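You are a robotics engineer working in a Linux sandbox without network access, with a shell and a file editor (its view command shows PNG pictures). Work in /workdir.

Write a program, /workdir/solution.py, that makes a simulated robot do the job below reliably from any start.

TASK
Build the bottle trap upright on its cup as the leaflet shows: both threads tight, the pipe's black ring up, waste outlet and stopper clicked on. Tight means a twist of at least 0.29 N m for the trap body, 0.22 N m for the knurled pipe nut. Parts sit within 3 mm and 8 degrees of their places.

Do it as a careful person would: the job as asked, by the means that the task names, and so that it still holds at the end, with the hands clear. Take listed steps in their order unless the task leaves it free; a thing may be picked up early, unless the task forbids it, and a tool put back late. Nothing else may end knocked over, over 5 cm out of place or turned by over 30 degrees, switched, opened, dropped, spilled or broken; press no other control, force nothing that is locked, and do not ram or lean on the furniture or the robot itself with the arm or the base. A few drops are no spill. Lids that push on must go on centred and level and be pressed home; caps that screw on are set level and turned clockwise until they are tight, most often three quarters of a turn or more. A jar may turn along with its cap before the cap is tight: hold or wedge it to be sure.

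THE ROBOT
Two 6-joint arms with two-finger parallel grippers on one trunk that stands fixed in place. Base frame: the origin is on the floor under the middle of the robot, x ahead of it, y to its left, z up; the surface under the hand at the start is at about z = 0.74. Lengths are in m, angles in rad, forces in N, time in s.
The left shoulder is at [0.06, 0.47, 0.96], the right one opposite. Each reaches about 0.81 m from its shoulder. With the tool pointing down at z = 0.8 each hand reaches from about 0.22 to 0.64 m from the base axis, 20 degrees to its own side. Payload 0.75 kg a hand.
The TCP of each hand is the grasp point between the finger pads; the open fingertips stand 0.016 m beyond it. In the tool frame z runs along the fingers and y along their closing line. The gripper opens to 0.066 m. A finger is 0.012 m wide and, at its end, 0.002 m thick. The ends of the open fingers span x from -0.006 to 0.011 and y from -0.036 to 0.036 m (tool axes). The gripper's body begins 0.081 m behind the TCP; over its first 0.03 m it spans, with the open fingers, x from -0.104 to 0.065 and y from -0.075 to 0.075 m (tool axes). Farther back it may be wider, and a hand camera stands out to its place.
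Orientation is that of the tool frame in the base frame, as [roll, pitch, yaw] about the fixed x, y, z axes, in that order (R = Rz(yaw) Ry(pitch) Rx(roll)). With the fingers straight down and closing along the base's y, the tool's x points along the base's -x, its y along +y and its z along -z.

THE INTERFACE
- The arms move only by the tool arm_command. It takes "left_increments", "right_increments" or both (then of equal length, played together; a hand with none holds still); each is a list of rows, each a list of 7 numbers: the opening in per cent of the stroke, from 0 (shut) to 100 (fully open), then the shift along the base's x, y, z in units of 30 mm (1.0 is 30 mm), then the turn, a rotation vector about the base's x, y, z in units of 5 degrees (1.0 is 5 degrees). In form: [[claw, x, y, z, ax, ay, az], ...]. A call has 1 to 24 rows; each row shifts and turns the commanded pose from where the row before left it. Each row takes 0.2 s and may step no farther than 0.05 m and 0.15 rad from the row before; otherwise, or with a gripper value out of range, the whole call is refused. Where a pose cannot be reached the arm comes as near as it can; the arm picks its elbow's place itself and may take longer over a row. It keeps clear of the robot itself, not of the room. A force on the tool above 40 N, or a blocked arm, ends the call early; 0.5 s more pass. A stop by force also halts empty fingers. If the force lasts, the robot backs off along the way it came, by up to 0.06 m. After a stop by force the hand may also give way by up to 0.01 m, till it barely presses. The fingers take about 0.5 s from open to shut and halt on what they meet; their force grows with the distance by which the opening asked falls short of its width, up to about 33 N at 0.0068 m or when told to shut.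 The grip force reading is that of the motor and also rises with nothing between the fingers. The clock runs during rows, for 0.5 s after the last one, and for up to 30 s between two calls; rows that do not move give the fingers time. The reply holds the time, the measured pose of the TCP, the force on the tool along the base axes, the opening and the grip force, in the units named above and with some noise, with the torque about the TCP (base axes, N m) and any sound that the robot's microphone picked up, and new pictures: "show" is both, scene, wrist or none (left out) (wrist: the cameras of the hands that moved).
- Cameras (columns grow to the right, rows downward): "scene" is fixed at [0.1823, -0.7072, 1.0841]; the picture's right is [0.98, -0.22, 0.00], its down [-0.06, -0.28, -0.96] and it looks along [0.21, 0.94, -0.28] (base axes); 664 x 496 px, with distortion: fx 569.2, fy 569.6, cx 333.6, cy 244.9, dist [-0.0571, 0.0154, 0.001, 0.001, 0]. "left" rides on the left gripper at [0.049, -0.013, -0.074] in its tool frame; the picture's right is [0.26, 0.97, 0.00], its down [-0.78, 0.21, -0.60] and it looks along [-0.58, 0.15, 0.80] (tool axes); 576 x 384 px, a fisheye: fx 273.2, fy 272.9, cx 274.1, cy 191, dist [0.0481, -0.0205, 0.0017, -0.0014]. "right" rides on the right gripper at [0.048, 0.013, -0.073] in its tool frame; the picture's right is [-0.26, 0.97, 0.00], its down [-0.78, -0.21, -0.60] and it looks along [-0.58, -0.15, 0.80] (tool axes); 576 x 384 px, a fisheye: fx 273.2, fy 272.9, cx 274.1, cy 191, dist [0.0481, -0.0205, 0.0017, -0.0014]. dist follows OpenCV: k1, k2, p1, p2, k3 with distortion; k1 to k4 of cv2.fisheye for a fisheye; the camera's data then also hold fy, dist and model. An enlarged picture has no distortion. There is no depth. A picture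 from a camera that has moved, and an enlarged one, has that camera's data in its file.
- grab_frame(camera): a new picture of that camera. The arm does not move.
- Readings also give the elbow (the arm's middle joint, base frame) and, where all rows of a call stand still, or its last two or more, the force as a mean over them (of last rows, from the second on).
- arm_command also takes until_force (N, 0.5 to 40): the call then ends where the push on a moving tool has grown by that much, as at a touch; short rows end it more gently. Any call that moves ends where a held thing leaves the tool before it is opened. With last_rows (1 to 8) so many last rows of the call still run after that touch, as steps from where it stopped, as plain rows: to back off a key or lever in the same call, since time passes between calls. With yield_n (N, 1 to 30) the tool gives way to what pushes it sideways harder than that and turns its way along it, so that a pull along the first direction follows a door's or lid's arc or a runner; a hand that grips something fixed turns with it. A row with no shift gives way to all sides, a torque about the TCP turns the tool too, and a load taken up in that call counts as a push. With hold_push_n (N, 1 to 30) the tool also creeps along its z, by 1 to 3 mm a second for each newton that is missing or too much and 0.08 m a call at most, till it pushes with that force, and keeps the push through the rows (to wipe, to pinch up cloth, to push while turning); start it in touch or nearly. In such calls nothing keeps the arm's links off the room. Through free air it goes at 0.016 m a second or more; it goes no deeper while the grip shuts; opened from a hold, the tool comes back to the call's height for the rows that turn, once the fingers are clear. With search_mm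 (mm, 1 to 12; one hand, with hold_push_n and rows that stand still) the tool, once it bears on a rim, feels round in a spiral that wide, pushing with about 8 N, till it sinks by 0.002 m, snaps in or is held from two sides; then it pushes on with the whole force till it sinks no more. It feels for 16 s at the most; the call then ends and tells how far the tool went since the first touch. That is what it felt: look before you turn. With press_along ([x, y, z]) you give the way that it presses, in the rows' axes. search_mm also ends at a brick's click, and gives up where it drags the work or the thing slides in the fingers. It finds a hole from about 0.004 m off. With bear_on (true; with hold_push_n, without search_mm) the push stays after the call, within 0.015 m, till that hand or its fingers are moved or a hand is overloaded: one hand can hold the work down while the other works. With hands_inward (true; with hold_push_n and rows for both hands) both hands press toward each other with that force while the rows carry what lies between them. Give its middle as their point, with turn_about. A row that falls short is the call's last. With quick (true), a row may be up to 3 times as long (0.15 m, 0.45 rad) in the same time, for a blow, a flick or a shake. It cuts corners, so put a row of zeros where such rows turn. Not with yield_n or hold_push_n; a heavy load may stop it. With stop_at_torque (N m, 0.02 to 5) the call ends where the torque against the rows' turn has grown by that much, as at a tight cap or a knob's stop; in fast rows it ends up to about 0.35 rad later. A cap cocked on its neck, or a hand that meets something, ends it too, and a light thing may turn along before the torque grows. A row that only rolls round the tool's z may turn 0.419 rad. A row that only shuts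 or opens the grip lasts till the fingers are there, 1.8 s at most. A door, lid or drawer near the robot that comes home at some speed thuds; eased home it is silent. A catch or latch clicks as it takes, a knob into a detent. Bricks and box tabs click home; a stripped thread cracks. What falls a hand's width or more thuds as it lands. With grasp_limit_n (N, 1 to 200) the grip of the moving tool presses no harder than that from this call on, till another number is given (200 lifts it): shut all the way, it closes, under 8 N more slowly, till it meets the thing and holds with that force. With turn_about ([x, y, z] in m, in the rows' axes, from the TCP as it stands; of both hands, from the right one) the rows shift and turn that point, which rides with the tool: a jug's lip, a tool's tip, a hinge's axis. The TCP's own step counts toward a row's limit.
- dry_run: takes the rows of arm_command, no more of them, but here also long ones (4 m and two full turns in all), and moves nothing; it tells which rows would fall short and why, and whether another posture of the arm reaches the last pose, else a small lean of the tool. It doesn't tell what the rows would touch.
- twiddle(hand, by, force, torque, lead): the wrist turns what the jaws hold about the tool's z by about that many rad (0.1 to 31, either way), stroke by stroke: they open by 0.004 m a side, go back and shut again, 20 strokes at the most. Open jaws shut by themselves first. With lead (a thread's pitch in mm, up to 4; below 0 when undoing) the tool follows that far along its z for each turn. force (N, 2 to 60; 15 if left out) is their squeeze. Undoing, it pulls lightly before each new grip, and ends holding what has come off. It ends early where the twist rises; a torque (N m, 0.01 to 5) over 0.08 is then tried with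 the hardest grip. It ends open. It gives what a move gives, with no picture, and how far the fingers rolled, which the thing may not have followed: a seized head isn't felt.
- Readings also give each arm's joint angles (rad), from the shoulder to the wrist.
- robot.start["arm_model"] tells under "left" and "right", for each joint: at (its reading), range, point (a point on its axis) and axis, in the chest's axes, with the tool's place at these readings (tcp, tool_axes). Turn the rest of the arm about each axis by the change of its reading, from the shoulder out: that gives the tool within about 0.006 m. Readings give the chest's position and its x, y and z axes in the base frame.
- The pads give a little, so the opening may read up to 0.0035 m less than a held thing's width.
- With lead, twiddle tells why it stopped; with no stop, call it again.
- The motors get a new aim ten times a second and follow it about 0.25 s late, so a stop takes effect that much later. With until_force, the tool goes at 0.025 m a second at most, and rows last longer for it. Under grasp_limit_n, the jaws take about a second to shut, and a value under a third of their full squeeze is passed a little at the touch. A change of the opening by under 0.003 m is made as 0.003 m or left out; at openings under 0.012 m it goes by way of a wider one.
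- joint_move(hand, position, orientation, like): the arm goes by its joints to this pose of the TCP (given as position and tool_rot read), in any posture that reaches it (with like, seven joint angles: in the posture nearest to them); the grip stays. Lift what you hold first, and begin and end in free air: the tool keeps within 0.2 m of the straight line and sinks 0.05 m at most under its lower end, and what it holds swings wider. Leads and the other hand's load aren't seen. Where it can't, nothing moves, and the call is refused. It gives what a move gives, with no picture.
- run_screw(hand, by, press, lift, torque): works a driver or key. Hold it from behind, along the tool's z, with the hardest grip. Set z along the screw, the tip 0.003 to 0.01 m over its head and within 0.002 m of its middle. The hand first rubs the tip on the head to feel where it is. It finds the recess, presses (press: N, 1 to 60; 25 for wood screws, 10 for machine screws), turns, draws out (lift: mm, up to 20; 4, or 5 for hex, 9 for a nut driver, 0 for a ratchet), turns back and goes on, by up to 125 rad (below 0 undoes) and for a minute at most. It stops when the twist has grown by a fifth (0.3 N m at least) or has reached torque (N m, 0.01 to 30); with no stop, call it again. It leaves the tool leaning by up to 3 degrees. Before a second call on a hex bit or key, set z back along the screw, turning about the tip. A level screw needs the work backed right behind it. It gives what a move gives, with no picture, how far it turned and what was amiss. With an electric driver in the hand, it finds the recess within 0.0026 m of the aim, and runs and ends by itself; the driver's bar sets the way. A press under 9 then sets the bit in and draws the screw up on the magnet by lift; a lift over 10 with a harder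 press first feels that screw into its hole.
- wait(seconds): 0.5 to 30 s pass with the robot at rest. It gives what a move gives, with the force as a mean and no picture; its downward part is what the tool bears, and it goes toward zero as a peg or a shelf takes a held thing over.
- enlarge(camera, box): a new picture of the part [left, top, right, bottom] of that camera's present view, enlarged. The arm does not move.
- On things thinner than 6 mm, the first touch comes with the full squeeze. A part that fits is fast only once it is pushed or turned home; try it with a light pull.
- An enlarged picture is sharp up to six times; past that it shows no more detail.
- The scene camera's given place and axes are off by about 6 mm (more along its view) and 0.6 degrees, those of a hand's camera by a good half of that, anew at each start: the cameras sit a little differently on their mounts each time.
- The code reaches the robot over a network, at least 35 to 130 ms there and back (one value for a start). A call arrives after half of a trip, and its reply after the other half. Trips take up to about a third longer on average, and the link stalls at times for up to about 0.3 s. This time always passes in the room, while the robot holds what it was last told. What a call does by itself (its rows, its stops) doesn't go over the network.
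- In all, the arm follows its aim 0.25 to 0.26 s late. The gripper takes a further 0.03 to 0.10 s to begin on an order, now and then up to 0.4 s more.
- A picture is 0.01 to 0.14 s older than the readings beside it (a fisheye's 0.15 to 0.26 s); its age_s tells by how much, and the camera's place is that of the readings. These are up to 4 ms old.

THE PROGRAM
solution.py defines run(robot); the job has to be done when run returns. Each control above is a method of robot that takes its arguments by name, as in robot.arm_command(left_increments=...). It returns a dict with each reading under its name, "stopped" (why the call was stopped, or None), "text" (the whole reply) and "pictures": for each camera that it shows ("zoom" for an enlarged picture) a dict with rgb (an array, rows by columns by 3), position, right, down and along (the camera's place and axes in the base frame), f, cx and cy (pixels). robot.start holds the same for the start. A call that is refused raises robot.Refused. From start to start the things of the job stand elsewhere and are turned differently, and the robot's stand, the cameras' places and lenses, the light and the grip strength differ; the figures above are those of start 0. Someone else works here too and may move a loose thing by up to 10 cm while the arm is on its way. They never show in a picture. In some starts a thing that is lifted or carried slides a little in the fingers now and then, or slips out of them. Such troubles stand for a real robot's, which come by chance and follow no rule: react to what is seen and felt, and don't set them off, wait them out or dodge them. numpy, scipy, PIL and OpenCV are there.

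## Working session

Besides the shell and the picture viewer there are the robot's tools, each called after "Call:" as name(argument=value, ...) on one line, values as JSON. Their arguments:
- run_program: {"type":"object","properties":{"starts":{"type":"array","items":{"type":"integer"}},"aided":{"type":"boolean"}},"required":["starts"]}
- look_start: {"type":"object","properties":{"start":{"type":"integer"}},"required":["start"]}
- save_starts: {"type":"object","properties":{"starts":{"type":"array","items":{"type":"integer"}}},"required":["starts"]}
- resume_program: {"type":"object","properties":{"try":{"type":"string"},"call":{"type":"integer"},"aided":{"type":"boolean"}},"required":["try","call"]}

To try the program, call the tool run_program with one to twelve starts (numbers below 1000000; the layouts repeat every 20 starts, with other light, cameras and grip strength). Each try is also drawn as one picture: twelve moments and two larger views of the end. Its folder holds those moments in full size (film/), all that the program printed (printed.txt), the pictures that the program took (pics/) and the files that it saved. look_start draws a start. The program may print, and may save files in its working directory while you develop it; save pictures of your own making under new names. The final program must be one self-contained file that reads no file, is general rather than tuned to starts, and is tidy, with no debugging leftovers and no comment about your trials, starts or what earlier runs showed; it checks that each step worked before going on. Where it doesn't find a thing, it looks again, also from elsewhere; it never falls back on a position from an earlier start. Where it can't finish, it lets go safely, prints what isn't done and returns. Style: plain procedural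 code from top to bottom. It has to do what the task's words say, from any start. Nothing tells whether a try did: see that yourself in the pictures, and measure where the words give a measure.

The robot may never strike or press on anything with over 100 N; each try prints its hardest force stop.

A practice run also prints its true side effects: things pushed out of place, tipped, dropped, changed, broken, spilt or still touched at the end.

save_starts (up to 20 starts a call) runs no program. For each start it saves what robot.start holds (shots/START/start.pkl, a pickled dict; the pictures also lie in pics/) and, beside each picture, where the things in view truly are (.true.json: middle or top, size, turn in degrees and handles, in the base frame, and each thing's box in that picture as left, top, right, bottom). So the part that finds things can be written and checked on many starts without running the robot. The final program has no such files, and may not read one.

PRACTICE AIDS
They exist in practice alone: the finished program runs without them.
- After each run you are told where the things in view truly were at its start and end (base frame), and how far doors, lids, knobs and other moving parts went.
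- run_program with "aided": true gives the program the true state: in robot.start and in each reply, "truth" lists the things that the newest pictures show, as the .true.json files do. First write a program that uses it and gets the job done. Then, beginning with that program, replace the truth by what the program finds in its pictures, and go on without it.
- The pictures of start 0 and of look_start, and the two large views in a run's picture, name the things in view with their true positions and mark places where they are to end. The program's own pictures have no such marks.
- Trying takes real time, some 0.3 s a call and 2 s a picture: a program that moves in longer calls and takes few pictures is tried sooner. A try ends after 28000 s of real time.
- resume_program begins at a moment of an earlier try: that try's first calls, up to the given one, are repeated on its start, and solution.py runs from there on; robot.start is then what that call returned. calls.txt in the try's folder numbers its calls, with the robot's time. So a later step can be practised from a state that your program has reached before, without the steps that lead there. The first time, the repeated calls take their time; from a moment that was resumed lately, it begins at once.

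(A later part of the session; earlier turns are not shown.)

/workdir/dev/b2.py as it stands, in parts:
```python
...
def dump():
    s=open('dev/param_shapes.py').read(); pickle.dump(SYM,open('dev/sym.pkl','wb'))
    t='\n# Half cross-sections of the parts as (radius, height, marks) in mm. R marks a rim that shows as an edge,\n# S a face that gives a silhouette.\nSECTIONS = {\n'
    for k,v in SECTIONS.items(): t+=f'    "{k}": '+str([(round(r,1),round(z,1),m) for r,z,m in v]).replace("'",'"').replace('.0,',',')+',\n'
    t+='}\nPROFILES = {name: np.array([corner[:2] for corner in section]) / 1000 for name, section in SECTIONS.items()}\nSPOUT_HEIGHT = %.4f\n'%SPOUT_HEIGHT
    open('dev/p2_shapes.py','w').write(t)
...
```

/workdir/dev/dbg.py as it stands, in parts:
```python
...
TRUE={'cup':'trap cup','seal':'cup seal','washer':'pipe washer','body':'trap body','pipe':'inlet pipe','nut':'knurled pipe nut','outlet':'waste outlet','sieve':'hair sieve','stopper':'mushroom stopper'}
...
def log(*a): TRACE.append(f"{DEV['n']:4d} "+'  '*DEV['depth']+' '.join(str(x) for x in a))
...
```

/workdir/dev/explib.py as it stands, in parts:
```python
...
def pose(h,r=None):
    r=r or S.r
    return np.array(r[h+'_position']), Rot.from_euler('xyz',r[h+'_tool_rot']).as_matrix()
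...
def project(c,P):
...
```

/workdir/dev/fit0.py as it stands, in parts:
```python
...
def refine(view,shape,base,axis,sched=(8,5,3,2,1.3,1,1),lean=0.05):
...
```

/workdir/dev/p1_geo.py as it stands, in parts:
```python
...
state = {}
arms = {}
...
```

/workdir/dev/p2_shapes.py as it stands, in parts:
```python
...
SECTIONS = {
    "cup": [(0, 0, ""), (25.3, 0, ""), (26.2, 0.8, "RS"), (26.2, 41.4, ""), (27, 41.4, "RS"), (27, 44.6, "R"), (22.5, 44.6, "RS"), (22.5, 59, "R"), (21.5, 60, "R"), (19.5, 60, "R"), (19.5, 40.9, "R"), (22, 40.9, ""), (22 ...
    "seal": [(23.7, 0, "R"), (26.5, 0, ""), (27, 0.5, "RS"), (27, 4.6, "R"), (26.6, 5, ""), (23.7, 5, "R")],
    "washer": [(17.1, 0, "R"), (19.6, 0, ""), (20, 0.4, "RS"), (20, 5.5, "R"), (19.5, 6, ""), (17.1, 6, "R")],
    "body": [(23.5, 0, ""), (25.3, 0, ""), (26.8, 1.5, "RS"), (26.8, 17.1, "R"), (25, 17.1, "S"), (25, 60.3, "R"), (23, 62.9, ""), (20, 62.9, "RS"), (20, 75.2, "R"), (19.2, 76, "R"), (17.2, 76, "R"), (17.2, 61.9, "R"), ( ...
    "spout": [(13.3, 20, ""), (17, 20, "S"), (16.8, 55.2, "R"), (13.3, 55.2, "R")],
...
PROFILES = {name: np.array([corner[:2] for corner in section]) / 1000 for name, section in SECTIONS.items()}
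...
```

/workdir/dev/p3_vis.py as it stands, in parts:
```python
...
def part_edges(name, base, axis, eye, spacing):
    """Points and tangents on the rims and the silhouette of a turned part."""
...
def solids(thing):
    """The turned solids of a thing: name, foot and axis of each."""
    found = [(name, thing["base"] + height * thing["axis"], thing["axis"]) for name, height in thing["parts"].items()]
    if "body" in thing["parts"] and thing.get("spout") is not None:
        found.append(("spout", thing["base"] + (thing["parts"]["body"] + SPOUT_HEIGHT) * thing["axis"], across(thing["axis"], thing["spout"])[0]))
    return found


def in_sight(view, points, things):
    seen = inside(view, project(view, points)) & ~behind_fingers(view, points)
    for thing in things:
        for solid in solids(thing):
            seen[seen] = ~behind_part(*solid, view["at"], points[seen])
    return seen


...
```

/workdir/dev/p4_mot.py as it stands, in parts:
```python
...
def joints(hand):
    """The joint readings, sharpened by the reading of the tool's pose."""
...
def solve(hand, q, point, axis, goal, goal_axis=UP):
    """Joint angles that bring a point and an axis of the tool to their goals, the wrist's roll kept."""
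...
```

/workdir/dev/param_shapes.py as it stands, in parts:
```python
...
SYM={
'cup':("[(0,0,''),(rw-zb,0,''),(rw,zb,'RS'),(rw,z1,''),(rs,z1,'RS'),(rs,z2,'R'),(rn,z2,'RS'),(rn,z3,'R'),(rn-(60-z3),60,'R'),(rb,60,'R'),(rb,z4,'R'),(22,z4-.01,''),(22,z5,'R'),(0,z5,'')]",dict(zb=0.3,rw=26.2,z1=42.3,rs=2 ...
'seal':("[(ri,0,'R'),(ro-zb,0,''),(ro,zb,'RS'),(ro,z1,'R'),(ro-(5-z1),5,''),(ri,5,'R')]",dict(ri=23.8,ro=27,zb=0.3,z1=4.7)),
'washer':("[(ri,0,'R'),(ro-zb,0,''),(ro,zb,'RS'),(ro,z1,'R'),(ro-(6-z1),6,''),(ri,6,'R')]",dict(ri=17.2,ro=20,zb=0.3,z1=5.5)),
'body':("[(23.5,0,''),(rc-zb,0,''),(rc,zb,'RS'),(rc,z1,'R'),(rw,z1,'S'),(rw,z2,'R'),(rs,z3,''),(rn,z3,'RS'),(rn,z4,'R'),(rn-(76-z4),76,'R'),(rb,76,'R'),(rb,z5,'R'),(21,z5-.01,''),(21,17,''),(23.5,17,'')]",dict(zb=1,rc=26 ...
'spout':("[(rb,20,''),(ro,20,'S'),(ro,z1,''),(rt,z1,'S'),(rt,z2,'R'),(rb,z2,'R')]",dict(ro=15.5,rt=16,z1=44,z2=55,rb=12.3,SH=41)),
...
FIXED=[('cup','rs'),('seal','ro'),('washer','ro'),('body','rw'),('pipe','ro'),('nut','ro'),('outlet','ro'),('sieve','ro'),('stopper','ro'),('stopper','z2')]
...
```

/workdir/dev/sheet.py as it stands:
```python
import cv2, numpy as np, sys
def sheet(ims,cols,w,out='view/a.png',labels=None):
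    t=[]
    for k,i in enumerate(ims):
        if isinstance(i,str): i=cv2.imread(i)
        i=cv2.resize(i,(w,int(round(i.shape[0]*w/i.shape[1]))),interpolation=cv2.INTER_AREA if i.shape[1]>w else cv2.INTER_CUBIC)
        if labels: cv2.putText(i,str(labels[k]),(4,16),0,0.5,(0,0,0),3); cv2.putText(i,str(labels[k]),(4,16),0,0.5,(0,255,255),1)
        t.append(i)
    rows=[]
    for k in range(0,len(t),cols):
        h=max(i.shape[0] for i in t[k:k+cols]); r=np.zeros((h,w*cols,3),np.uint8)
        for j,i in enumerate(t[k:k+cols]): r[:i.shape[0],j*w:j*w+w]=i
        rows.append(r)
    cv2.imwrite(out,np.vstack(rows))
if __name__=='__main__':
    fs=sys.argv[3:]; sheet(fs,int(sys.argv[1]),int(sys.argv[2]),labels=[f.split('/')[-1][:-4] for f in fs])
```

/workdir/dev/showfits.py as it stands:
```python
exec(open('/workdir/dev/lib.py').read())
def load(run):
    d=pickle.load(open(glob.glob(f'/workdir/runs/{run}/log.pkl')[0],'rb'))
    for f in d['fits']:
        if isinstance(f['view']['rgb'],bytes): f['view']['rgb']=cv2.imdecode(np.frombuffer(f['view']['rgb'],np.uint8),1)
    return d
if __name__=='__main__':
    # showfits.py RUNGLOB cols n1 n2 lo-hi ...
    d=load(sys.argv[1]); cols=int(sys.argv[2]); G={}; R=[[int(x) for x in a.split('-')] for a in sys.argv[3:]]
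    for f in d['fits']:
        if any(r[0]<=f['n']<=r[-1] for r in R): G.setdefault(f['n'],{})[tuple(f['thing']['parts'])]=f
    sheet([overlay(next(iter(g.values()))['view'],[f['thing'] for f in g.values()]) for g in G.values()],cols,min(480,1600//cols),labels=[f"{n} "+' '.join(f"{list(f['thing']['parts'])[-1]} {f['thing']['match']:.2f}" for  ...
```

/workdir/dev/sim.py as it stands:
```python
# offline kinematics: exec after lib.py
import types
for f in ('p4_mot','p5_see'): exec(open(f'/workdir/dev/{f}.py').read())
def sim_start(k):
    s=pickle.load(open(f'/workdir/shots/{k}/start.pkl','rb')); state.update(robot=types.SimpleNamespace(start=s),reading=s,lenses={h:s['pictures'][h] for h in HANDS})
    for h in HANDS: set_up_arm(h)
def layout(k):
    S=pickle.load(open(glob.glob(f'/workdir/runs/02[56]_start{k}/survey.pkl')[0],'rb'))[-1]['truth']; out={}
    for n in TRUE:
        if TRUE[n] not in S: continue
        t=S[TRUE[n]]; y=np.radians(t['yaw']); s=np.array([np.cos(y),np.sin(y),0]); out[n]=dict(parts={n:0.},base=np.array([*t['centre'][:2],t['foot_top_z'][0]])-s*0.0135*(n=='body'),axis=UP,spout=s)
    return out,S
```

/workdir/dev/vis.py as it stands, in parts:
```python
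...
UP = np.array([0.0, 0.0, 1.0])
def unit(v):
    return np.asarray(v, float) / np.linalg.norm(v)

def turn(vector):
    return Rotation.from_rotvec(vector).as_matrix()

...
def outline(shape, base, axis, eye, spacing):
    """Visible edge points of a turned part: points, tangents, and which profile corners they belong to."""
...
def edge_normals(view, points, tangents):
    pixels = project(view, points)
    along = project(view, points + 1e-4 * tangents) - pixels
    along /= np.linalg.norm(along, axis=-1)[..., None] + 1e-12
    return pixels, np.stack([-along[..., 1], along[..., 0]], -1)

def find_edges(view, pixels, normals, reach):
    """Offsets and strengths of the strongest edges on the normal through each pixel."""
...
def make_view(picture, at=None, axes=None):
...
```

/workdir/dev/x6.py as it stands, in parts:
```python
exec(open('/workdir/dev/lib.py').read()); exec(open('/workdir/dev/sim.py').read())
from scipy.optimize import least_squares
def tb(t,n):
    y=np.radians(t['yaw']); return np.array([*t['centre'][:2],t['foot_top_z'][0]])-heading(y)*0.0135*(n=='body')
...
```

```bash
cd /workdir && cat dev/b2.py; python3 -c "
exec(open('dev/param_shapes.py').read())
for k,v in SYM.items(): print(k,v)
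print(FIXED)"
```

```text
exec(open('/workdir/dev/b1.py').read().split("if __name__")[0])
def bundle(O,names,blurs=(3,3,2,2,1.5,1,1,1),fixed=(),sig0=0.5):
    keys=[(n,k) for n in names for k in SYM[n][1] if (n,k) not in fixed]; x0=np.array([SYM[n][1][k] for n,k in keys],float)
    for blur in blurs:
        dP={}
        for n,k in keys:
            p=dict(SYM[n][1]); p[k]+=1; dP[n,k]=np.array([c[:2] for c in eval(SYM[n][0],p)])/1e3-PROFILES[n]
        H=np.eye(len(keys))/sig0**2*10; g=(x0-np.array([SYM[n][1][k] for n,k in keys]))/sig0**2*10
        for o in O:
            v=o['view']; t=o['thing']=refine(v,o['thing'],o.get('others',()),blurs=(blur,),lean=0.3); P=[];T=[];D=[]
            for n,b,a in solids(t):
                p,tn,out,info=part_edges(n,b,a,v['at'],0.001); s=in_sight(v,p+1e-4*out,[t,*o.get('others',())]); p,tn,info=p[s],tn[s],info[s]
                d=np.zeros((len(p),len(keys),3)); i=info[:,0].astype(int); sh=info[:,1:2]
                for j,(m,k) in enumerate(keys):
                    if m==n: q=dP[m,k][i]*(1-sh)+np.roll(dP[m,k],-1,0)[i]*sh; d[:,j]=q[:,:1]*info[:,2:]+q[:,1:]*a+(t['axis']*1e-3 if k=='SH' else 0)
                P.append(p);T.append(tn);D.append(d)
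            P,T,D=map(np.concatenate,(P,T,D)); pix,nor=edge_normals(v,P,T); d,w=find_edges(v,pix,nor,int(3*blur+2))
            G=np.stack([((project(v,P+1e-5*e)-pix)*nor).sum(1)/1e-5 for e in np.eye(3)],1)
            A=np.hstack([G,np.cross(P-P.mean(0),G)]); B=np.einsum('nkj,nj->nk',D,G)
            p=w*np.exp(-0.5*(d/blur)**2); p/=(p.sum(1)[:,None]+0.15)*blur**2; W=p.sum(1); r=(p*d).sum(1)
            AA=np.linalg.inv(A.T@(W[:,None]*A)+np.eye(6)*1); AB=A.T@(W[:,None]*B)
            H+=B.T@(W[:,None]*B)-AB.T@AA@AB; g+=B.T@r-AB.T@AA@(A.T@r)
        for (n,k),dx in zip(keys,np.linalg.solve(H,g)): SYM[n][1][k]+=float(dx)
        setp()
    for n in names: print(n,{k:round(v,2) for k,v in SYM[n][1].items()})
    print('  match',np.array([o['thing']['match'] for o in O]))
def dump():
    s=open('dev/param_shapes.py').read(); pickle.dump(SYM,open('dev/sym.pkl','wb'))
    t='\n# Half cross-sections of the parts as (radius, height, marks) in mm. R marks a rim that shows as an edge,\n# S a face that gives a silhouette.\nSECTIONS = {\n'
    for k,v in SECTIONS.items(): t+=f'    "{k}": '+str([(round(r,1),round(z,1),m) for r,z,m in v]).replace("'",'"').replace('.0,',',')+',\n'
    t+='}\nPROFILES = {name: np.array([corner[:2] for corner in section]) / 1000 for name, section in SECTIONS.items()}\nSPOUT_HEIGHT = %.4f\n'%SPOUT_HEIGHT
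    open('dev/p2_shapes.py','w').write(t)
if __name__=='__main__':
    O=pickle.load(open('/tmp/O.pkl','rb'))
    for n in sys.argv[1:]:
        Q=[o for o in O if o['name']==n]; bundle(Q,[n]+['spout']*(n=='body'),blurs=(3,3,2,2,2,1.5,1.5,1,1,1,1),fixed=FIXED)
        print('  ',[((o['thing']['base']-o['true'])*1e3).round(1).tolist() for o in Q[:6]])
        sheet([overlay(o['view'],[o['thing']],2,True) for o in [Q[0]]+Q[2:6]+Q[-1:]],3,660,out=f'view/{n}.png')
    pickle.dump(O,open('/tmp/O2.pkl','wb'))
    dump()
cup ("[(0,0,''),(rw-zb,0,''),(rw,zb,'RS'),(rw,z1,''),(rs,z1,'RS'),(rs,z2,'R'),(rn,z2,'RS'),(rn,z3,'R'),(rn-(60-z3),60,'R'),(rb,60,'R'),(rb,z4,'R'),(22,z4-.01,''),(22,z5,'R'),(0,z5,'')]", {'zb': 0.3, 'rw': 26.2, 'z1': 42.3, 'rs': 27, 'z2': 45.4, 'rn': 22.5, 'z3': 58.8, 'rb': 19.5, 'z4': 41.3, 'z5': 4.5})
seal ("[(ri,0,'R'),(ro-zb,0,''),(ro,zb,'RS'),(ro,z1,'R'),(ro-(5-z1),5,''),(ri,5,'R')]", {'ri': 23.8, 'ro': 27, 'zb': 0.3, 'z1': 4.7})
washer ("[(ri,0,'R'),(ro-zb,0,''),(ro,zb,'RS'),(ro,z1,'R'),(ro-(6-z1),6,''),(ri,6,'R')]", {'ri': 17.2, 'ro': 20, 'zb': 0.3, 'z1': 5.5})
body ("[(23.5,0,''),(rc-zb,0,''),(rc,zb,'RS'),(rc,z1,'R'),(rw,z1,'S'),(rw,z2,'R'),(rs,z3,''),(rn,z3,'RS'),(rn,z4,'R'),(rn-(76-z4),76,'R'),(rb,76,'R'),(rb,z5,'R'),(21,z5-.01,''),(21,17,''),(23.5,17,'')]", {'zb': 1, 'rc': 26.8, 'z1': 17, 'rw': 25, 'z2': 60, 'rs': 23, 'z3': 62.5, 'rn': 20, 'z4': 75, 'rb': 17.2, 'z5': 62.5})
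spout ("[(rb,20,''),(ro,20,'S'),(ro,z1,''),(rt,z1,'S'),(rt,z2,'R'),(rb,z2,'R')]", {'ro': 15.5, 'rt': 16, 'z1': 44, 'z2': 55, 'rb': 12.3, 'SH': 41})
pipe ("[(rb,0,''),(ro-zb,0,''),(ro,zb,'RS'),(ro,z1,'RS'),(ro,z2,'RS'),(ro,z3,'R'),(rt,100,'R'),(rb,100,'R')]", {'zb': 1, 'rb': 12.8, 'ro': 16, 'z1': 89, 'z2': 94.6, 'z3': 98.6, 'rt': 14.85})
nut ("[(ri,0,'R'),(rf,0,'RS'),(rf,z1,''),(ro,z1,'S'),(ro,z2,'R'),(rt,zt,'R'),(rb,zt,'R'),(rb,z3,'R'),(ri,z3,'')]", {'ri': 21.4, 'rf': 24.9, 'z1': 16, 'ro': 25, 'z2': 18.5, 'rt': 23.5, 'rb': 16.6, 'z3': 16.9, 'zt': 20.1})
outlet ("[(16.5,0,''),(rw-zb,0,''),(rw,zb,'RS'),(rw,z1,''),(ro,z1,'RS'),(ro,z2,'R'),(rt,40,'R'),(rm,40,'R'),(rb,z3,'R'),(rb,z4,''),(rl,z4,'R'),(rl,z5,'R'),(16.5,z5,'')]", {'zb': 0.2, 'rw': 20.5, 'z1': 37.3, 'ro': 29, 'z2': 38.7, 'rt': 27.8, 'rm': 18.4, 'rb': 16.9, 'z3': 37.2, 'z4': 17.3, 'rl': 11.8, 'z5': 14.5})
sieve ("[(0,0,''),(ro-zb,0,''),(ro,zb,'RS'),(ro,z1,'R'),(ro-(z2-z1),z2,'R'),(ri,z2,'R'),(ri,2,''),(rs,2,'S'),(rs,z3,'R'),(rp,34,'R'),(0,34,'')]", {'zb': 1, 'ro': 16.2, 'z1': 10, 'z2': 10.8, 'ri': 12.4, 'rs': 4.5, 'z3': 32.9, 'rp': 3.5})
stopper ("[(0,0,''),(rg,0,'RS'),(rg,z1,''),(ro,z1,'RS'),(ro,z2,'RS'),(22,z2+(zt-z2)*.35,'S'),(16,z2+(zt-z2)*.66,'S'),(9,z2+(zt-z2)*.89,''),(0,zt,'')]", {'rg': 24.2, 'z1': 5, 'ro': 27, 'z2': 11, 'zt': 19})
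[('cup', 'rs'), ('seal', 'ro'), ('washer', 'ro'), ('body', 'rw'), ('pipe', 'ro'), ('nut', 'ro'), ('outlet', 'ro'), ('sieve', 'ro'), ('stopper', 'ro'), ('stopper', 'z2')]
```

```bash
cd /workdir && cat > dev/b6.py <<'E'
# metric bundle of the profiles from logged fits: step 1, gather views with the true pose in the camera's frame
exec(open('/workdir/dev/x6.py').read().split('res={}')[0])
OUT=[]
for run in sorted(glob.glob(f'/workdir/runs/030*')):
    d=pickle.load(open(run+'/log.pkl','rb')); L={l['n']:l for l in d['log']}; arms.update(d['arms']); O={'left':[],'right':[]}; last=None; R={}
    if len(L)<300: continue
    for l in d['log']:
        if 'left_position' in l['r']: last=l['r']
        R[l['n']]=last
    for f in d['fits']:
        t=f['thing']; l=L[f['n']]; n=next(iter(t['parts'])); h=l['kw'].get('camera')
        if t['match']<0.62 or h is None: continue
        T=[x for x in l['r'].get('truth',[]) if x['name']==TRUE[n]]
        if not T or T[0]['tilt']>1: continue
        true=tb(T[0],n)
        if np.linalg.norm(true-t['base'])>0.06: continue
        state['reading']=R[f['n']]; v=f['view']
        pts,_=outline({**v,'rgb':np.zeros((576,576,3))},t,0.002,f['others'])
        if len(pts)<10: continue
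        z=(pts.mean(0)-t['base'])@t['axis']
        O[h].append(dict(q=joints(h),p=v['axes'].T@(t['base']+z*t['axis']-v['at']),a=v['axes'].T@t['axis'],true=true+UP*z,name=n+('+'+list(t['parts'])[-1] if len(t['parts'])>1 else ''),z=z,f=f))
    for h in O:
        def cam(x,o):
            arms[h]['offset']=x[:6]; arms[h]['shift']=x[6:9]; at,tool,_=pose(h,o['q']); return tool@arms[h]['eye_axes']@turn(x[9:12]),at+tool@(arms[h]['eye']+x[12:15])
        def f(x):
            r=[]
            for o in O[h]:
                C,eye=cam(x,o); ray=unit(C@o['p']); e=eye+C@o['p']-o['true']; r+=[*((e-0.9*ray*(ray@e))/0.0007),*((C@o['a'])[:2]/0.02)]
            return np.r_[r,x/np.array([0.05]*6+[0.004]*3+[0.008]*3+[0.0005]*3)]
        x=least_squares(f,np.r_[arms[h]['offset'],arms[h]['shift'],np.zeros(6)],loss='soft_l1',max_nfev=8,x_scale=[0.01]*6+[0.002]*3+[0.01]*3+[0.001]*3).x
        for o in O[h]:
            C,eye=cam(x,o); v=o['f']['view']; e=eye+C@o['p']-o['true']; ray=unit(C@o['p'])
            if np.linalg.norm(e-ray*(ray@e))<0.0015 and abs(ray@e)<0.04*np.linalg.norm(o['p']):
                OUT.append({**o['f'],'name':o['name'],'z':o['z'],'hand':h,'true':v['at']+v['axes']@C.T@(o['true']-eye),'up':v['axes']@C.T@UP,'run':run[-11:]})
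pickle.dump(OUT,open('/workdir/dev/metric.pkl','wb')); print(len(OUT))
E
cat > dev/b7.py <<'E'
exec(open('/workdir/dev/lib.py').read())
import random; random.seed(1)
ALL=pickle.load(open('/workdir/dev/metric.pkl','rb'))
def pick(names,count):
    O=[]
    for n in names:
        G={}
        for o in ALL:
            if o['name']==n:
                r=o['true']-o['view']['at']; G.setdefault((o['hand'],int(np.arcsin(-unit(r)[2])/0.35),int(np.linalg.norm(r)/0.09)),[]).append(o)
        for g in G.values(): O+=random.sample(g,min(len(g),count))
    return [{**o,'view':make_view({**o['view'],'rgb':cv2.imdecode(np.frombuffer(o['view']['rgb'],np.uint8),1)},o['view']['at'],o['view']['axes'],o['view']['fingers'])} for o in O]
def bundle(O,names,blurs=(2,2,1.5,1.5,1,1,1,1),sig0=0.5):
    keys=[(n,c,np.isclose(PROFILES[n][:,c],v)) for n in names for c in (0,1) for v in np.unique(PROFILES[n][:,c]) if v>0]; x=np.zeros(len(keys))
    def stats(): 
        a=np.array([[(o['thing']['base']+o['z']*o['thing']['axis']-o['true'])@unit(o['true']-o['view']['at'])/np.linalg.norm(o['true']-o['view']['at'])*100,o['thing']['match']] for o in O]); return f'n {len(O)} scale% {np.median(a[:,0]):.2f} +-{a[:,0].std():.2f} match {a[:,1].mean():.3f}'
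    print(names,stats())
    for blur in blurs:
        H=np.eye(len(keys))/sig0**2*10; g=-x/sig0**2*10
        for o in O:
            v=o['view']; t=o['thing']=refine(v,o['thing'],o['others'],blurs=(blur,),lean=0.03,upright=o['up']); P=[];T=[];D=[]
            for n,b,a in solids(t):
                p,tn,out,info=part_edges(n,b,a,v['at'],0.001); s=in_sight(v,p+1e-4*out,[t,*o['others']]); p,tn,info=p[s],tn[s],info[s]
                d=np.zeros((len(p),len(keys),3)); i=info[:,0].astype(int); sh=info[:,1:2]
                for j,(m,c,mask) in enumerate(keys):
                    if m==n: d[:,j]=1e-3*(mask[i,None]*(1-sh)+np.roll(mask,-1)[i,None]*sh)*(a if c else info[:,2:])
                P.append(p);T.append(tn);D.append(d)
            P,T,D=map(np.concatenate,(P,T,D))
            if len(P)<30: continue
            pix,nor=edge_normals(v,P,T); d,w=find_edges(v,pix,nor,int(3*blur+2)); c=t['base']+o['z']*t['axis']
            G=np.stack([((project(v,P+1e-5*e)-pix)*nor).sum(1)/1e-5 for e in np.eye(3)],1)
            A=np.hstack([G,np.cross(P-c,G)]); B=np.einsum('nkj,nj->nk',D,G)
            p=w*np.exp(-0.5*(d/blur)**2); p/=(p.sum(1)[:,None]+0.15)*blur**2; W=p.sum(1); r=(p*d).sum(1)
            prior=np.array([1/0.0007**2]*3+[1/0.012**2]*3)*8; pull=prior*np.r_[o['true']-c,np.cross(t['axis'],o['up'])]
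            AA=np.linalg.inv(A.T@(W[:,None]*A)+np.diag(prior)); AB=A.T@(W[:,None]*B)
            H+=B.T@(W[:,None]*B)-AB.T@AA@AB; g+=B.T@r-AB.T@AA@(A.T@r+pull)
        dx=np.linalg.solve(H,g); x+=dx
        for (n,c,mask),s in zip(keys,dx): PROFILES[n][mask,c]+=s*1e-3
    print('   ->',stats())
    for n in names: print(f'    "{n}": '+str([(round(r*1e3,1),round(z*1e3,1),m[2]) for (r,z),m in zip(PROFILES[n].tolist(),SECTIONS[n])]).replace("'",'"').replace('.0,',',')+',')
if __name__=='__main__':
    bundle(pick(['body','cup+body'],7),['body','spout'])
    for n in ('cup','seal','washer','pipe','nut','outlet','sieve','stopper'): bundle(pick([n]+['cup+pipe']*(n=='pipe'),7),[n])
E
python3 dev/b6.py && time python3 dev/b7.py
```

```text
2433
['body', 'spout'] n 87 scale% -1.71 +-0.79 match 0.720
   -> n 87 scale% 0.10 +-0.60 match 0.736
    "body": [(23.5, 0, ""), (25.3, 0, ""), (27.3, 0.2, "RS"), (27.3, 16.3, "R"), (25.5, 16.3, "S"), (25.5, 60.2, "R"), (23, 62.8, ""), (20.4, 62.8, "RS"), (20.4, 75.4, "R"), (19.6, 76.3, "R"), (17.7, 76.3, "R"), (17.7, 61.8, "R"), (21, 61.8, ""), (21, 17, ""), (23.5, 17, "")],
    "spout": [(13.3, 20, ""), (17.1, 20, "S"), (16.9, 56, "R"), (13.3, 56, "R")],
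['cup'] n 54 scale% 0.44 +-0.42 match 0.824
   -> n 54 scale% -0.00 +-0.42 match 0.830
    "cup": [(0, 0, ""), (25.3, 0, ""), (26, 0.8, "RS"), (26, 41.2, ""), (26.9, 41.2, "RS"), (26.9, 44.5, "R"), (22.5, 44.5, "RS"), (22.5, 58.8, "R"), (21.5, 59.9, "R"), (19.4, 59.9, "R"), (19.4, 40.9, "R"), (21.9, 40.9, ""), (21.9, 4.9, "R"), (0, 4.9, "")],
['seal'] n 54 scale% -0.46 +-0.45 match 0.844
   -> n 54 scale% 0.01 +-0.46 match 0.864
    "seal": [(23.7, 0, "R"), (26.5, 0, ""), (27.1, 0.4, "RS"), (27.1, 4.8, "R"), (26.6, 5.1, ""), (23.7, 5.1, "R")],
['washer'] n 54 scale% -0.78 +-0.64 match 0.869
   -> n 54 scale% 0.00 +-0.65 match 0.869
    "washer": [(17.2, 0, "R"), (19.6, 0, ""), (20.1, 0.3, "RS"), (20.1, 5.6, "R"), (19.5, 6.1, ""), (17.2, 6.1, "R")],
['pipe'] n 101 scale% -0.13 +-0.86 match 0.799
   -> n 101 scale% 0.05 +-0.71 match 0.827
    "pipe": [(12.8, 0, ""), (14.8, 0, ""), (16, 0.9, "RS"), (16, 89.2, "RS"), (16, 94.8, "RS"), (16, 98.8, "R"), (14.8, 100.1, "R"), (12.8, 100.1, "R")],
['nut'] n 67 scale% 0.07 +-0.49 match 0.823
   -> n 67 scale% 0.08 +-0.48 match 0.825
    "nut": [(21.6, 0, "R"), (25, 0, "RS"), (25, 18.6, "R"), (23.6, 20.1, "R"), (16.6, 20.1, "R"), (16.6, 16.7, "R"), (21.6, 16.7, "")],
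['outlet'] n 49 scale% -0.01 +-0.60 match 0.858
   -> n 49 scale% 0.06 +-0.59 match 0.869
    "outlet": [(16.5, 0, ""), (20.2, 0, ""), (20.5, 0.2, "RS"), (20.5, 37.3, ""), (29, 37.3, "RS"), (29, 38.7, "R"), (27.8, 40, "R"), (18.4, 40, "R"), (17.1, 36.9, "R"), (17.1, 17.1, ""), (11.8, 17.1, "R"), (11.8, 14.2, "R"), (16.5, 14.2, "")],
['sieve'] n 42 scale% 0.57 +-0.78 match 0.839
   -> n 42 scale% 0.04 +-0.62 match 0.844
    "sieve": [(0, 0, ""), (15.3, 0, ""), (16.2, 1.2, "RS"), (16.2, 10.8, "R"), (12.3, 10.8, "R"), (12.3, 2, ""), (4.5, 2, "S"), (4.5, 32.8, "R"), (3.5, 33.9, "R"), (0, 33.9, "")],
['stopper'] n 45 scale% 0.06 +-0.86 match 0.776
   -> n 45 scale% -0.01 +-0.73 match 0.812
    "stopper": [(0, 8, ""), (5, 8, ""), (5, 0, ""), (11.4, 0, ""), (11.9, 1.1, "RS"), (11.9, 8, ""), (26.7, 8, ""), (26.9, 8.7, "RS"), (26.9, 14.8, "RS"), (22.4, 16.8, "S"), (16.1, 17.8, "S"), (9, 18.8, "S"), (0, 19, "")],
real	0m48.584s
user	0m48.185s
sys	0m0.444s
```

```bash
cd /workdir && f(){ awk -v a=$2 -v b=$3 '$1>=a && $1<=b' runs/$1/trace.txt | grep -E "< gauge|->|EXC|grip |fit|> (take|set_on|approach|find_again|search|recover|twist|thread)" | sed -e 's/  */ /g' | cut -c1-175; }; f 030_start1 323 343; echo; f 030_start3 264 270; echo;  f 030_start4 157 161
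```

```text
 323 fit nut base [288.3 57.8 745.1] moved [ 0.9 -1.8 -1.2] axis [-0.3 -0.2] m 0.81 [nut [284. 56. 745.] yaw -95.0 tilt 0 @323]
 324 right -> [279.9 38.1 801.5] rows 5 err [ 0.4 0.3 -0.6] q [66. 36. 94. -0. 22. -3.] F [-2.1, -4.1, 2.1]
 325 fit nut base [294. 71.6 747.2] moved [ 5.7 13.6 2.1] axis [ 0.6 -2. ] m 0.35 [nut [303. 32. 745.] yaw -100.0 tilt 0 @325]
 325 > find_again(right, nut, {}, [288.3 58. 745.1]) t=535.5 real=874
 326 right -> [ 220.1 -98. 1019.7] rows 15 err [-0.8 0.1 -0.3] q [ 66. -3. 103. 1. 63. -3.] F [0.8, 0.9, -2.6]
 327 > search(right, {}, nut, {}, [288.3 58. ]) t=539.7 real=878
 328 fit nut base [306.7 35. 745.5] moved [-0.6 -0.1 0.5] axis [-0.4 -0.2] m 0.82 [nut [303. 32. 745.] yaw -100.0 tilt 0 @328]
 328 > approach(nut, {}, [-500. 0. -866.]) t=539.7 real=881
 329 right -> [281.5 -16.6 864.1] rows 11 err [-0. -0.2 1. ] q [ 63. 22. 106. 0. 26. -3.] F [-2.4, -3.6, 0.9]
 330 fit nut base [307.8 34.4 745.5] moved [ 1.2 -0.5 0. ] axis [-0.3 -0.2] m 0.86 [nut [303. 32. 745.] yaw -100.0 tilt 0 @330]
 331 right -> [298.5 15.7 802.9] rows 5 err [0.7 1.1 0.4] q [63. 34. 98. 1. 21. -4.] F [-2.3, -2.7, 3.0]
 332 fit nut base [307.9 34.5 745.3] moved [ 0.3 0.2 -0.2] axis [-0.2 -0.1] m 0.85 [nut [303. 32. 745.] yaw -100.0 tilt 0 @332]
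 333 right -> [306.9 32.6 766.9] rows 8 err [-0.1 -0.1 -0.7] q [63. 41. 93. 1. 19. -4.] F [-2.8, -4.0, 2.6]
 334 grip 0.0 right tcp=[307.1 32.9 767.2] lag=[ 2. 21. 4. -8. 4. 4.] F=[0.7, -0.4, 0.4] M=[-0.01, 0.07, -0.03] gap=0.049 grip=32.8
 335 fit nut base [307.9 34.6 745.4] moved [0. 0. 0.1] axis [-0.4 0.1] m 0.82 [nut [303. 32. 745.] yaw -100.0 tilt 0 @335]
 336 right -> [307.2 32.2 792. ] rows 4 err [ 0.1 -0.7 -0.1] q [63. 38. 92. -0. 22. -2.] F [0.5, -1.0, -3.4]
 337 fit nut base [307.9 33.7 770.2] moved [-0. -0.1 0. ] axis [-0. 0.5] m 0.83 [nut [304. 31. 770.] yaw -100.0 tilt 1 @337]
 337 > set_on(nut) t=553.5 real=898
 338 right -> [321.3 154.7 950.2] rows 19 err [ 1.4 -0.2 -0.9] q [66. 55. 29. 1. 70. -3.] F [-1.4, -2.2, 0.4]
 339 fit nut base [321.8 156.5 928.3] moved [ 0.1 0.1 -0.1] axis [0.1 0. ] m 0.82 [nut [320. 153. 928.] yaw -97.0 tilt 0 @339]
 339 fit cup+washer base [322.2 155.7 741. ] moved [ 1.8 -0.9 0.7] axis [-0. 0.2] m 0.80 [cup [321. 154. 740.] yaw 132.0 tilt 0 @339]
 340 fit nut base [320.6 155.1 927.3] moved [-1.1 -1.3 -1.1] axis [ 0.2 -0.4] m 0.86 [nut [320. 153. 928.] yaw -97.0 tilt 0 @340]
 340 fit cup+washer base [320.7 156.5 738.5] moved [ 0.3 -0.1 -1.7] axis [ 0.5 -0.5] m 0.79 sp 133/74.0 [cup [321. 154. 740.] yaw 132.0 tilt 0 @340]
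 340 < gauge ([ -0.8 -0.7 188.4], {nut})
 341 right -> [322. 156.4 922.7] rows 7 err [-0. 1. 3.9] q [66. 54. 35. 1. 63. -3.] F [4.8, 11.6, 1.6]
 342 right -> [321.4 153.9 912.9] rows 2 err [-0.6 -1.5 -5.9] q [66. 54. 37. 1. 62. -3.] F [3.8, 7.9, 1.4]
 342 EXC RuntimeError('the right hand is blocked') 
 342 EXC RuntimeError('the right hand is blocked') 
 342 > recover(left) t=563.6 real=913
 343 grip 0.066 left tcp=[238.1 255.1 936.1] lag=[ 6. 7. 7. -10. 6. 12.] F=[0.3, -0.8, -0.3] M=[0.03, -0.02, 0.01] gap=0.0661 grip=0.0

 264 fit cup+body base [321.6 76.8 738.5] moved [ 0.7 -0.9 0.1] axis [-0.5 0.7] m 0.64 sp 82/83.0 [cup [323. 71. 740.] yaw 103.0 tilt 0 @264]
 264 > take(pipe) t=412.5 real=724
 264 > approach(pipe, {}, [-707.1 0. -707.1]) t=412.5 real=724
 265 right -> [ 405.9 -110.1 875.6] rows 13 err [ 1.1 1.1 -1.5] q [ 46. 18. 118. -5. 1. -1.] F [-2.5, -2.3, 2.0]
 266 fit pipe base [464. -49.3 744.5] moved [ 2.2 2.5 -0.4] axis [0.3 0.7] m 0.82 [pipe [465. -56. 745.] yaw -90.0 tilt 0 @266]
 267 right -> [441.3 -74.2 827.2] rows 5 err [-0.2 -1.2 0. ] q [ 46. 31. 106. -3. -0. -3.] F [-2.2, -2.9, 2.3]
 268 fit pipe base [462.8 -49.8 744.6] moved [-1.5 -0.5 0.2] axis [0.5 0.4] m 0.86 [pipe [465. -56. 745.] yaw -90.0 tilt 0 @268]
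 269 right -> [461.7 -52.6 798.6] rows 8 err [ 1.6 0.2 -0.5] q [46. 39. 98. -2. -1. -4.] F [-3.2, -3.2, 1.8]
 270 right -> [458.7 -55.7 795.1] rows 2 err [-1.5 -2.9 -4. ] q [46. 39. 99. -3. -1. -3.] F [3.4, 3.4, -3.3]
 270 EXC RuntimeError('the right hand is blocked') 
 270 EXC RuntimeError('the right hand is blocked') 
 270 EXC RuntimeError('the right hand is blocked') 
 270 > recover(left) t=424.0 real=734

 159 grip 0.066 left tcp=[317.8 126.8 874.5] lag=[ 1. 11. 16. 1. 0. -2.] F=[0.0, -0.5, -1.4] M=[-0.12, -0.02, 0.03] gap=0.066 grip=0.0
 160 left -> [316.5 127.6 894. ] rows 3 err [-1.3 0.9 -0.5] q [ 54. 20. 95. -2. 66. -166.] F [0.4, 0.1, -2.7]
 160 > thread_left(body) t=239.2 real=460
 161 fit body base [318.7 126.3 793. ] moved [0. 0. 0.] axis [0. 0.] m 0.00 [body [318. 124.2 792. ] yaw -77.0 tilt 0 @161]
 161 fit cup+seal base [318.7 126.3 740. ] moved [0. 0. 0.] axis [0. 0.] m 0.00 [cup [317. 125. 740.] yaw -127.0 tilt 0 @161]
 161 < gauge (None, None)
 161 EXC RuntimeError('the body is not seen on the trap') 
 161 EXC RuntimeError('the body is not seen on the trap') 
 161 EXC RuntimeError('the body is not seen on the trap') 
 161 > recover(left) t=239.2 real=461
```

```bash
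cd /workdir && cat > dev/x7.py <<'E'
import sys,glob,numpy as np,pickle
np.set_printoptions(precision=1,suppress=True,linewidth=200)
M=[]
for run in sorted(glob.glob(f'/workdir/runs/{sys.argv[1]}')):
    d=pickle.load(open(run+'/log.pkl','rb'))
    for m in d['moves']: M.append({**m,'run':run.split('_')[-1]})
for h in ('left','right'):
    for lo,hi in ((2,2),(3,5),(6,12),(13,99)):
        e=np.array([m['err'] for m in M if m['hand']==h and lo<=len(m['path'])<=hi and m['learn']])*1e3; n=np.linalg.norm(e,axis=1)
        print(h,lo,hi,len(e),'rms',e.std(0),'pct50,90,99',np.percentile(n,[50,90,99]),'>4:',(n>4).sum())
for m in M:
    if np.linalg.norm(m['err'])>0.0045 and m['learn']:
        print(m['run'],m['n'],m['hand'],len(m['path']),'err',m['err']*1e3,'q',np.degrees(m['now']).round(),'want',((m['path'][-1]-m['begin'])*1e3).round(),'miss',((m['now']-m['path'][-1])*1e3).round(),'H' if m['held'] else '')
E
python3 dev/x7.py '030*' | head -70; python3 dev/showfits.py 030_start4 3 151-165
```

```text
left 2 2 274 rms [0.9 0.8 1. ] pct50,90,99 [1.4 2.3 3.3] >4: 0
left 3 5 507 rms [0.8 0.8 1.3] pct50,90,99 [1.4 2.7 4. ] >4: 6
left 6 12 274 rms [1.1 1.1 1.8] pct50,90,99 [1.8 3.5 6.2] >4: 17
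left 13 99 217 rms [1.1 1.4 2. ] pct50,90,99 [2.2 4.1 6.3] >4: 23
right 2 2 129 rms [0.8 0.8 1.2] pct50,90,99 [1.3 2.3 4.8] >4: 2
right 3 5 257 rms [1.  1.  1.7] pct50,90,99 [1.8 3.4 5.7] >4: 11
right 6 12 252 rms [1.2 1.1 1.3] pct50,90,99 [1.7 3.2 4.4] >4: 9
right 13 99 88 rms [1.5 1.3 1.7] pct50,90,99 [2.3 3.9 5.5] >4: 9
start0 44 left 12 err [ 2.2  0.2 -5.8] q [42. 39. 60.  3. 80. -1.] want [   5.  884. -917.   -4.  374.   12.] miss [-3. 15. -7. -1. -3. -1.] 
start0 561 right 5 err [1.7 2.5 6. ] q [64. 17. 89.  3. 29.  5.] want [   0. -150.  112.    0.   38.    0.] miss [ -0.  -0. -14.  -3.   1.   7.] 
start1 242 right 22 err [-3.2  4.5  0.1] q [ 43. -12. 112.   2.  71.  -4.] want [-394. -997.  408. -141. 1456.  116.] miss [  3.  -2.   2.  24.  -7. -18.] 
start1 342 right 2 err [-0.6 -1.5 -5.9] q [66. 54. 37.  1. 62. -3.] want [-1. -0. 12. -0. -6.  0.] miss [ -0.  -2.  21.   0. -11.  -0.] H
start1 361 right 5 err [-0.6 -1.  -6. ] q [66. 45. 51.  1. 58. -3.] want [  -0. -164.  164.    0.   -0.    0.] miss [ 0. 10. -4. -0.  9. -0.] 
start1 562 right 5 err [-0.2  0.2  5.8] q [67. 30. 69.  1. 39. -4.] want [   0. -165.  169.   -0.   -3.    0.] miss [ -1.  -8.  -2.   7.  -1. -13.] 
start1 569 left 10 err [-0.6 -2.3 -6.3] q [50. 11. 89.  1. 80.  1.] want [   7.  740. -981.   -2.  804.    7.] miss [  6.   9.   9.  -2. -16.   6.] 
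start10 40 right 12 err [-1.2  0.7 -7.6] q [63. 52. 19. -1. 91.  0.] want [  -31.   985. -1564.     5.   598.     7.] miss [  2. -58. 140.   2. -76.   5.] 
start10 228 right 4 err [-2.  -0.6 -4.8] q [48. 50. 68. -1. 17. -1.] want [ -1. -47.   2.   0.  44.   0.] miss [  1.   6.  -2.  10.  10. -13.] H
start10 322 left 68 err [ 1.2 -2.1  4.4] q [ 53.  18.  95.  -0.  67. 169.] want [   1.  -20.   -3.   -1.   -0. 5804.] miss [-1. -9. -2.  3. -6. -6.] 
start11 109 left 41 err [ 2.2  2.2 -4. ] q [ 36.  21.  94.   2.  66. 165.] want [   3.  482. -995.  -38. 1067. 2939.] miss [ -1.  10.  -0. -15.  -5.  17.] 
start11 162 right 9 err [-2.2  2.7  2.9] q [64. 36. 82.  0. 27. -0.] want [  -0. -374.  297.   34.  580.  -40.] miss [ 4. -4.  1.  7. -7. -4.] 
start11 194 right 9 err [ 2.2  0.4 -4.9] q [ 64.  43.  87.  -0. -13.   0.] want [   0.  131.   87.   -7. -716.    4.] miss [ -3.  13. -13.  -0.   9.   1.] 
start13 51 left 4 err [-1.6  1.4 -4.8] q [38. 55. 47. -3. 81. -4.] want [  0. -31. -22.  -0.  55.   0.] miss [-0.  2. 12.  0. -6. -1.] H
start13 93 left 20 err [ 0.3 -3.8 -4. ] q [11. 35. 62. -2. 86. -5.] want [ -773.   577. -1373.    22.  1346.   -27.] miss [  1.   6.   3.  17.  -9. -14.] 
start13 327 right 22 err [ 3.5 -2.6 -1.5] q [65. 30. 75. -5. 40.  1.] want [ 224.    3. -653.  -60.  644.   64.] miss [ -1.   2.  -1. -27.   6.  25.] H
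start2 162 left 68 err [ 1.9 -2.   3.7] q [ 57.  27.  83.   2.  68. 167.] want [  -7.   -6.   -7.   -1.   -3. 5770.] miss [-1. -5. -5.  0. -4. -1.] 
start2 228 left 10 err [-0.4 -3.   3.6] q [ 57. -10. 141.   1.  15.   2.] want [   -4.  -539.  1143.     3. -1147.   720.] miss [ 7. -4. -9. -8.  8. 20.] 
start2 342 left 40 err [-0.7 -1.4 -7.1] q [ 57.  27.  82.   2.  70. 167.] want [  -0.  740. -967.   -0.  778. 2905.] miss [  3.  10.   9.   0. -20.   1.] 
start2 372 left 68 err [-1.  -2.2  5.1] q [ 57.  26.  83.   2.  70. 167.] want [  -6.  -16.   -1.    6.   -1. 5773.] miss [  5. -10.  -1.  -2.  -3.   5.] 
start2 497 left 10 err [ 3.1 -0.1 -8.9] q [57. 24. 73.  1. 82.  1.] want [   -3.   695. -1129.    -4.   999.    12.] miss [-3. 19.  1. -5. -8. 12.] 
start2 509 left 10 err [ 0.3 -2.2  4.8] q [ 58. -18. 133.   2.  32.  -0.] want [ -11. -699. 1079.   -2. -926.  -16.] miss [  1.  -3. -13.   4.  11.  -9.] 
start2 572 left 10 err [-2.3  1.6 -4.2] q [58. 22. 71.  1. 86.  1.] want [    0.   718. -1113.    -5.   958.    10.] miss [  4.  -8.  27.  -3. -18.  11.] 
start3 154 left 40 err [-0.1 -0.6 -4.5] q [ 55.  24.  89.   1.  65. 163.] want [   -1.   484. -1019.    80.  1085.  2817.] miss [ -6.  10.   0.  18.  -6. -22.] 
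start3 270 right 2 err [-1.5 -2.9 -4. ] q [46. 39. 99. -3. -1. -3.] want [ 2. -4.  5. -2.  1.  0.] miss [ -2.   2.   8. -10.  -1.   7.] 
start3 396 left 68 err [-0.3 -2.1  4.1] q [ 58.  26.  82.   0.  69. 164.] want [   1.  -12.   -7.   -1.    9. 5772.] miss [ 2. -5. -5.  1.  2. -5.] 
start4 434 left 40 err [ 0.8 -0.5 -6.8] q [ 57.  29.  79.  -2.  72. 166.] want [  -6.  742. -998.    7.  810. 2897.] miss [ -2.  11.   5.   2. -15.   0.] 
start4 479 left 72 err [ 2.5 -2.7  5.3] q [ 57.  28.  80.  -2.  71. 166.] want [  -1.  -11.  -15.    3.   13. 5786.] miss [-1. -6. -9. -2. -3.  1.] 
start4 558 left 10 err [ 2.4 -0.6 -4.7] q [57. 27. 69. -1. 85. -1.] want [   -3.   692. -1162.     7.  1028.   -12.] miss [ -6.  12.  -5.   7.  -3. -16.] 
start4 619 right 5 err [-1.2 -0.5  5.4] q [65. 15. 93. -2. 27. -1.] want [   0. -149.  102.   -0.   47.    0.] miss [  2. -11.  -0.  -2.   4.  -0.] 
start6 114 left 5 err [ 2.8 -0.8  8.4] q [20. 11. 95.  5. 70.  1.] want [  0. -61. -91.   0. 152.   0.] miss [ -0. -12. -12.  -1.   3.   3.] 
start6 179 left 68 err [ 2.2 -2.5  3.5] q [ 55.  27.  84.   5.  66. 167.] want [   0.   -2.   -2.    5.  -11. 5749.] miss [ 1. -2. -9. -5. -2.  5.] 
start6 226 right 5 err [-4.2 -1.4 -3.6] q [ 65.  36. 114.  -1. -32.  -0.] want [   2.  215. -259.   -2.   45.    2.] miss [ 5.  2.  8. -3. -1.  6.] 
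start6 286 left 11 err [-3.3 -3.  -0.6] q [ 19.  -0. 127.   6.  51.  -1.] want [-625.  180. -285.  -29.  665.   27.] miss [  4.  -8.  13.  16. -11. -10.] 
start7 36 right 14 err [-2.3  1.2 -5. ] q [61. 61. 13.  0. 97.  0.] want [  -69.  1092. -1560.     2.   637.    -4.] miss [  5.  -6.  29.  -1. -15.  -2.] 
start7 150 left 68 err [ 0.5 -3.8  2.8] q [ 51.  16. 101.   2.  63. 167.] want [   2.   -0.   -2.   -1.  -14. 5769.] miss [  4.   0. -11.   3.   1.   3.] 
start7 313 left 10 err [ 1.4 -0.4  4.9] q [ 54. -21. 141.   2.  28.   0.] want [  63. -658. 1045.  -16. -936.   -3.] miss [ -3. -10.  -8.   0.  11.  -4.] 
start7 351 left 40 err [-2.7 -0.7 -3.6] q [ 54.  21.  91.   2.  68. 167.] want [  -0.  732. -885.    0.  713. 2906.] miss [ 7.  5.  5. -2. -4.  7.] 
start7 362 left 3 err [-0.7  1.5 -5.2] q [  53.   22.   92.    2.   67. -165.] want [ -0. -27. -29.  -0.  57.   0.] miss [-1.  7.  8. -1. -6.  0.] 
start7 479 right 4 err [ 0.9 -2.6 -4.3] q [46. 38. 94. -1.  3.  2.] want [ -1. -55.   4.  -2.  51.   0.] miss [ -3.   7.   1. -72.  -1.  71.] H
start7 482 right 24 err [ 4.3 -3.5 -0.1] q [66. 31. 72. -2. 33.  2.] want [ 345. -119. -402.   21.  516.  -32.] miss [ -4.  -4.   7. -24.  -1.  23.] H
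start7 500 left 10 err [-1.4  0.1 -4.4] q [54. 17. 83.  2. 80.  1.] want [    9.   693. -1050.    -1.   917.     9.] miss [ 3.  3. 10. -2. -9.  8.] 
start9 51 left 4 err [-2.  -0.2 -5.2] q [43. 43. 69. -2. 67.  0.] want [ -2. -36. -19.   1.  60.   0.] miss [ 2.  7.  5.  1. -6. -1.] H
start9 133 left 10 err [ 1.7 -3.   3. ] q [ 58.  -0. 142.  -4.   5.   2.] want [    4.  -450.  1130.     0. -1232.     4.] miss [  2.  -2. -11. -29.   7.  34.] 
start9 467 left 10 err [ 0.3  1.1 -6.2] q [58. 25. 73. -2. 82.  1.] want [    4.   689. -1138.    -5.  1008.     6.] miss [ -1.   3.  16.  -2. -15.   7.] 
start9 519 right 25 err [ 0.2 -1.  -4.8] q [63. 22. 85.  4. 30.  3.] want [ 289.  -42. -841.  -38.  892.   22.] miss [ 0.  3.  9. -8. -9.  5.] H
```

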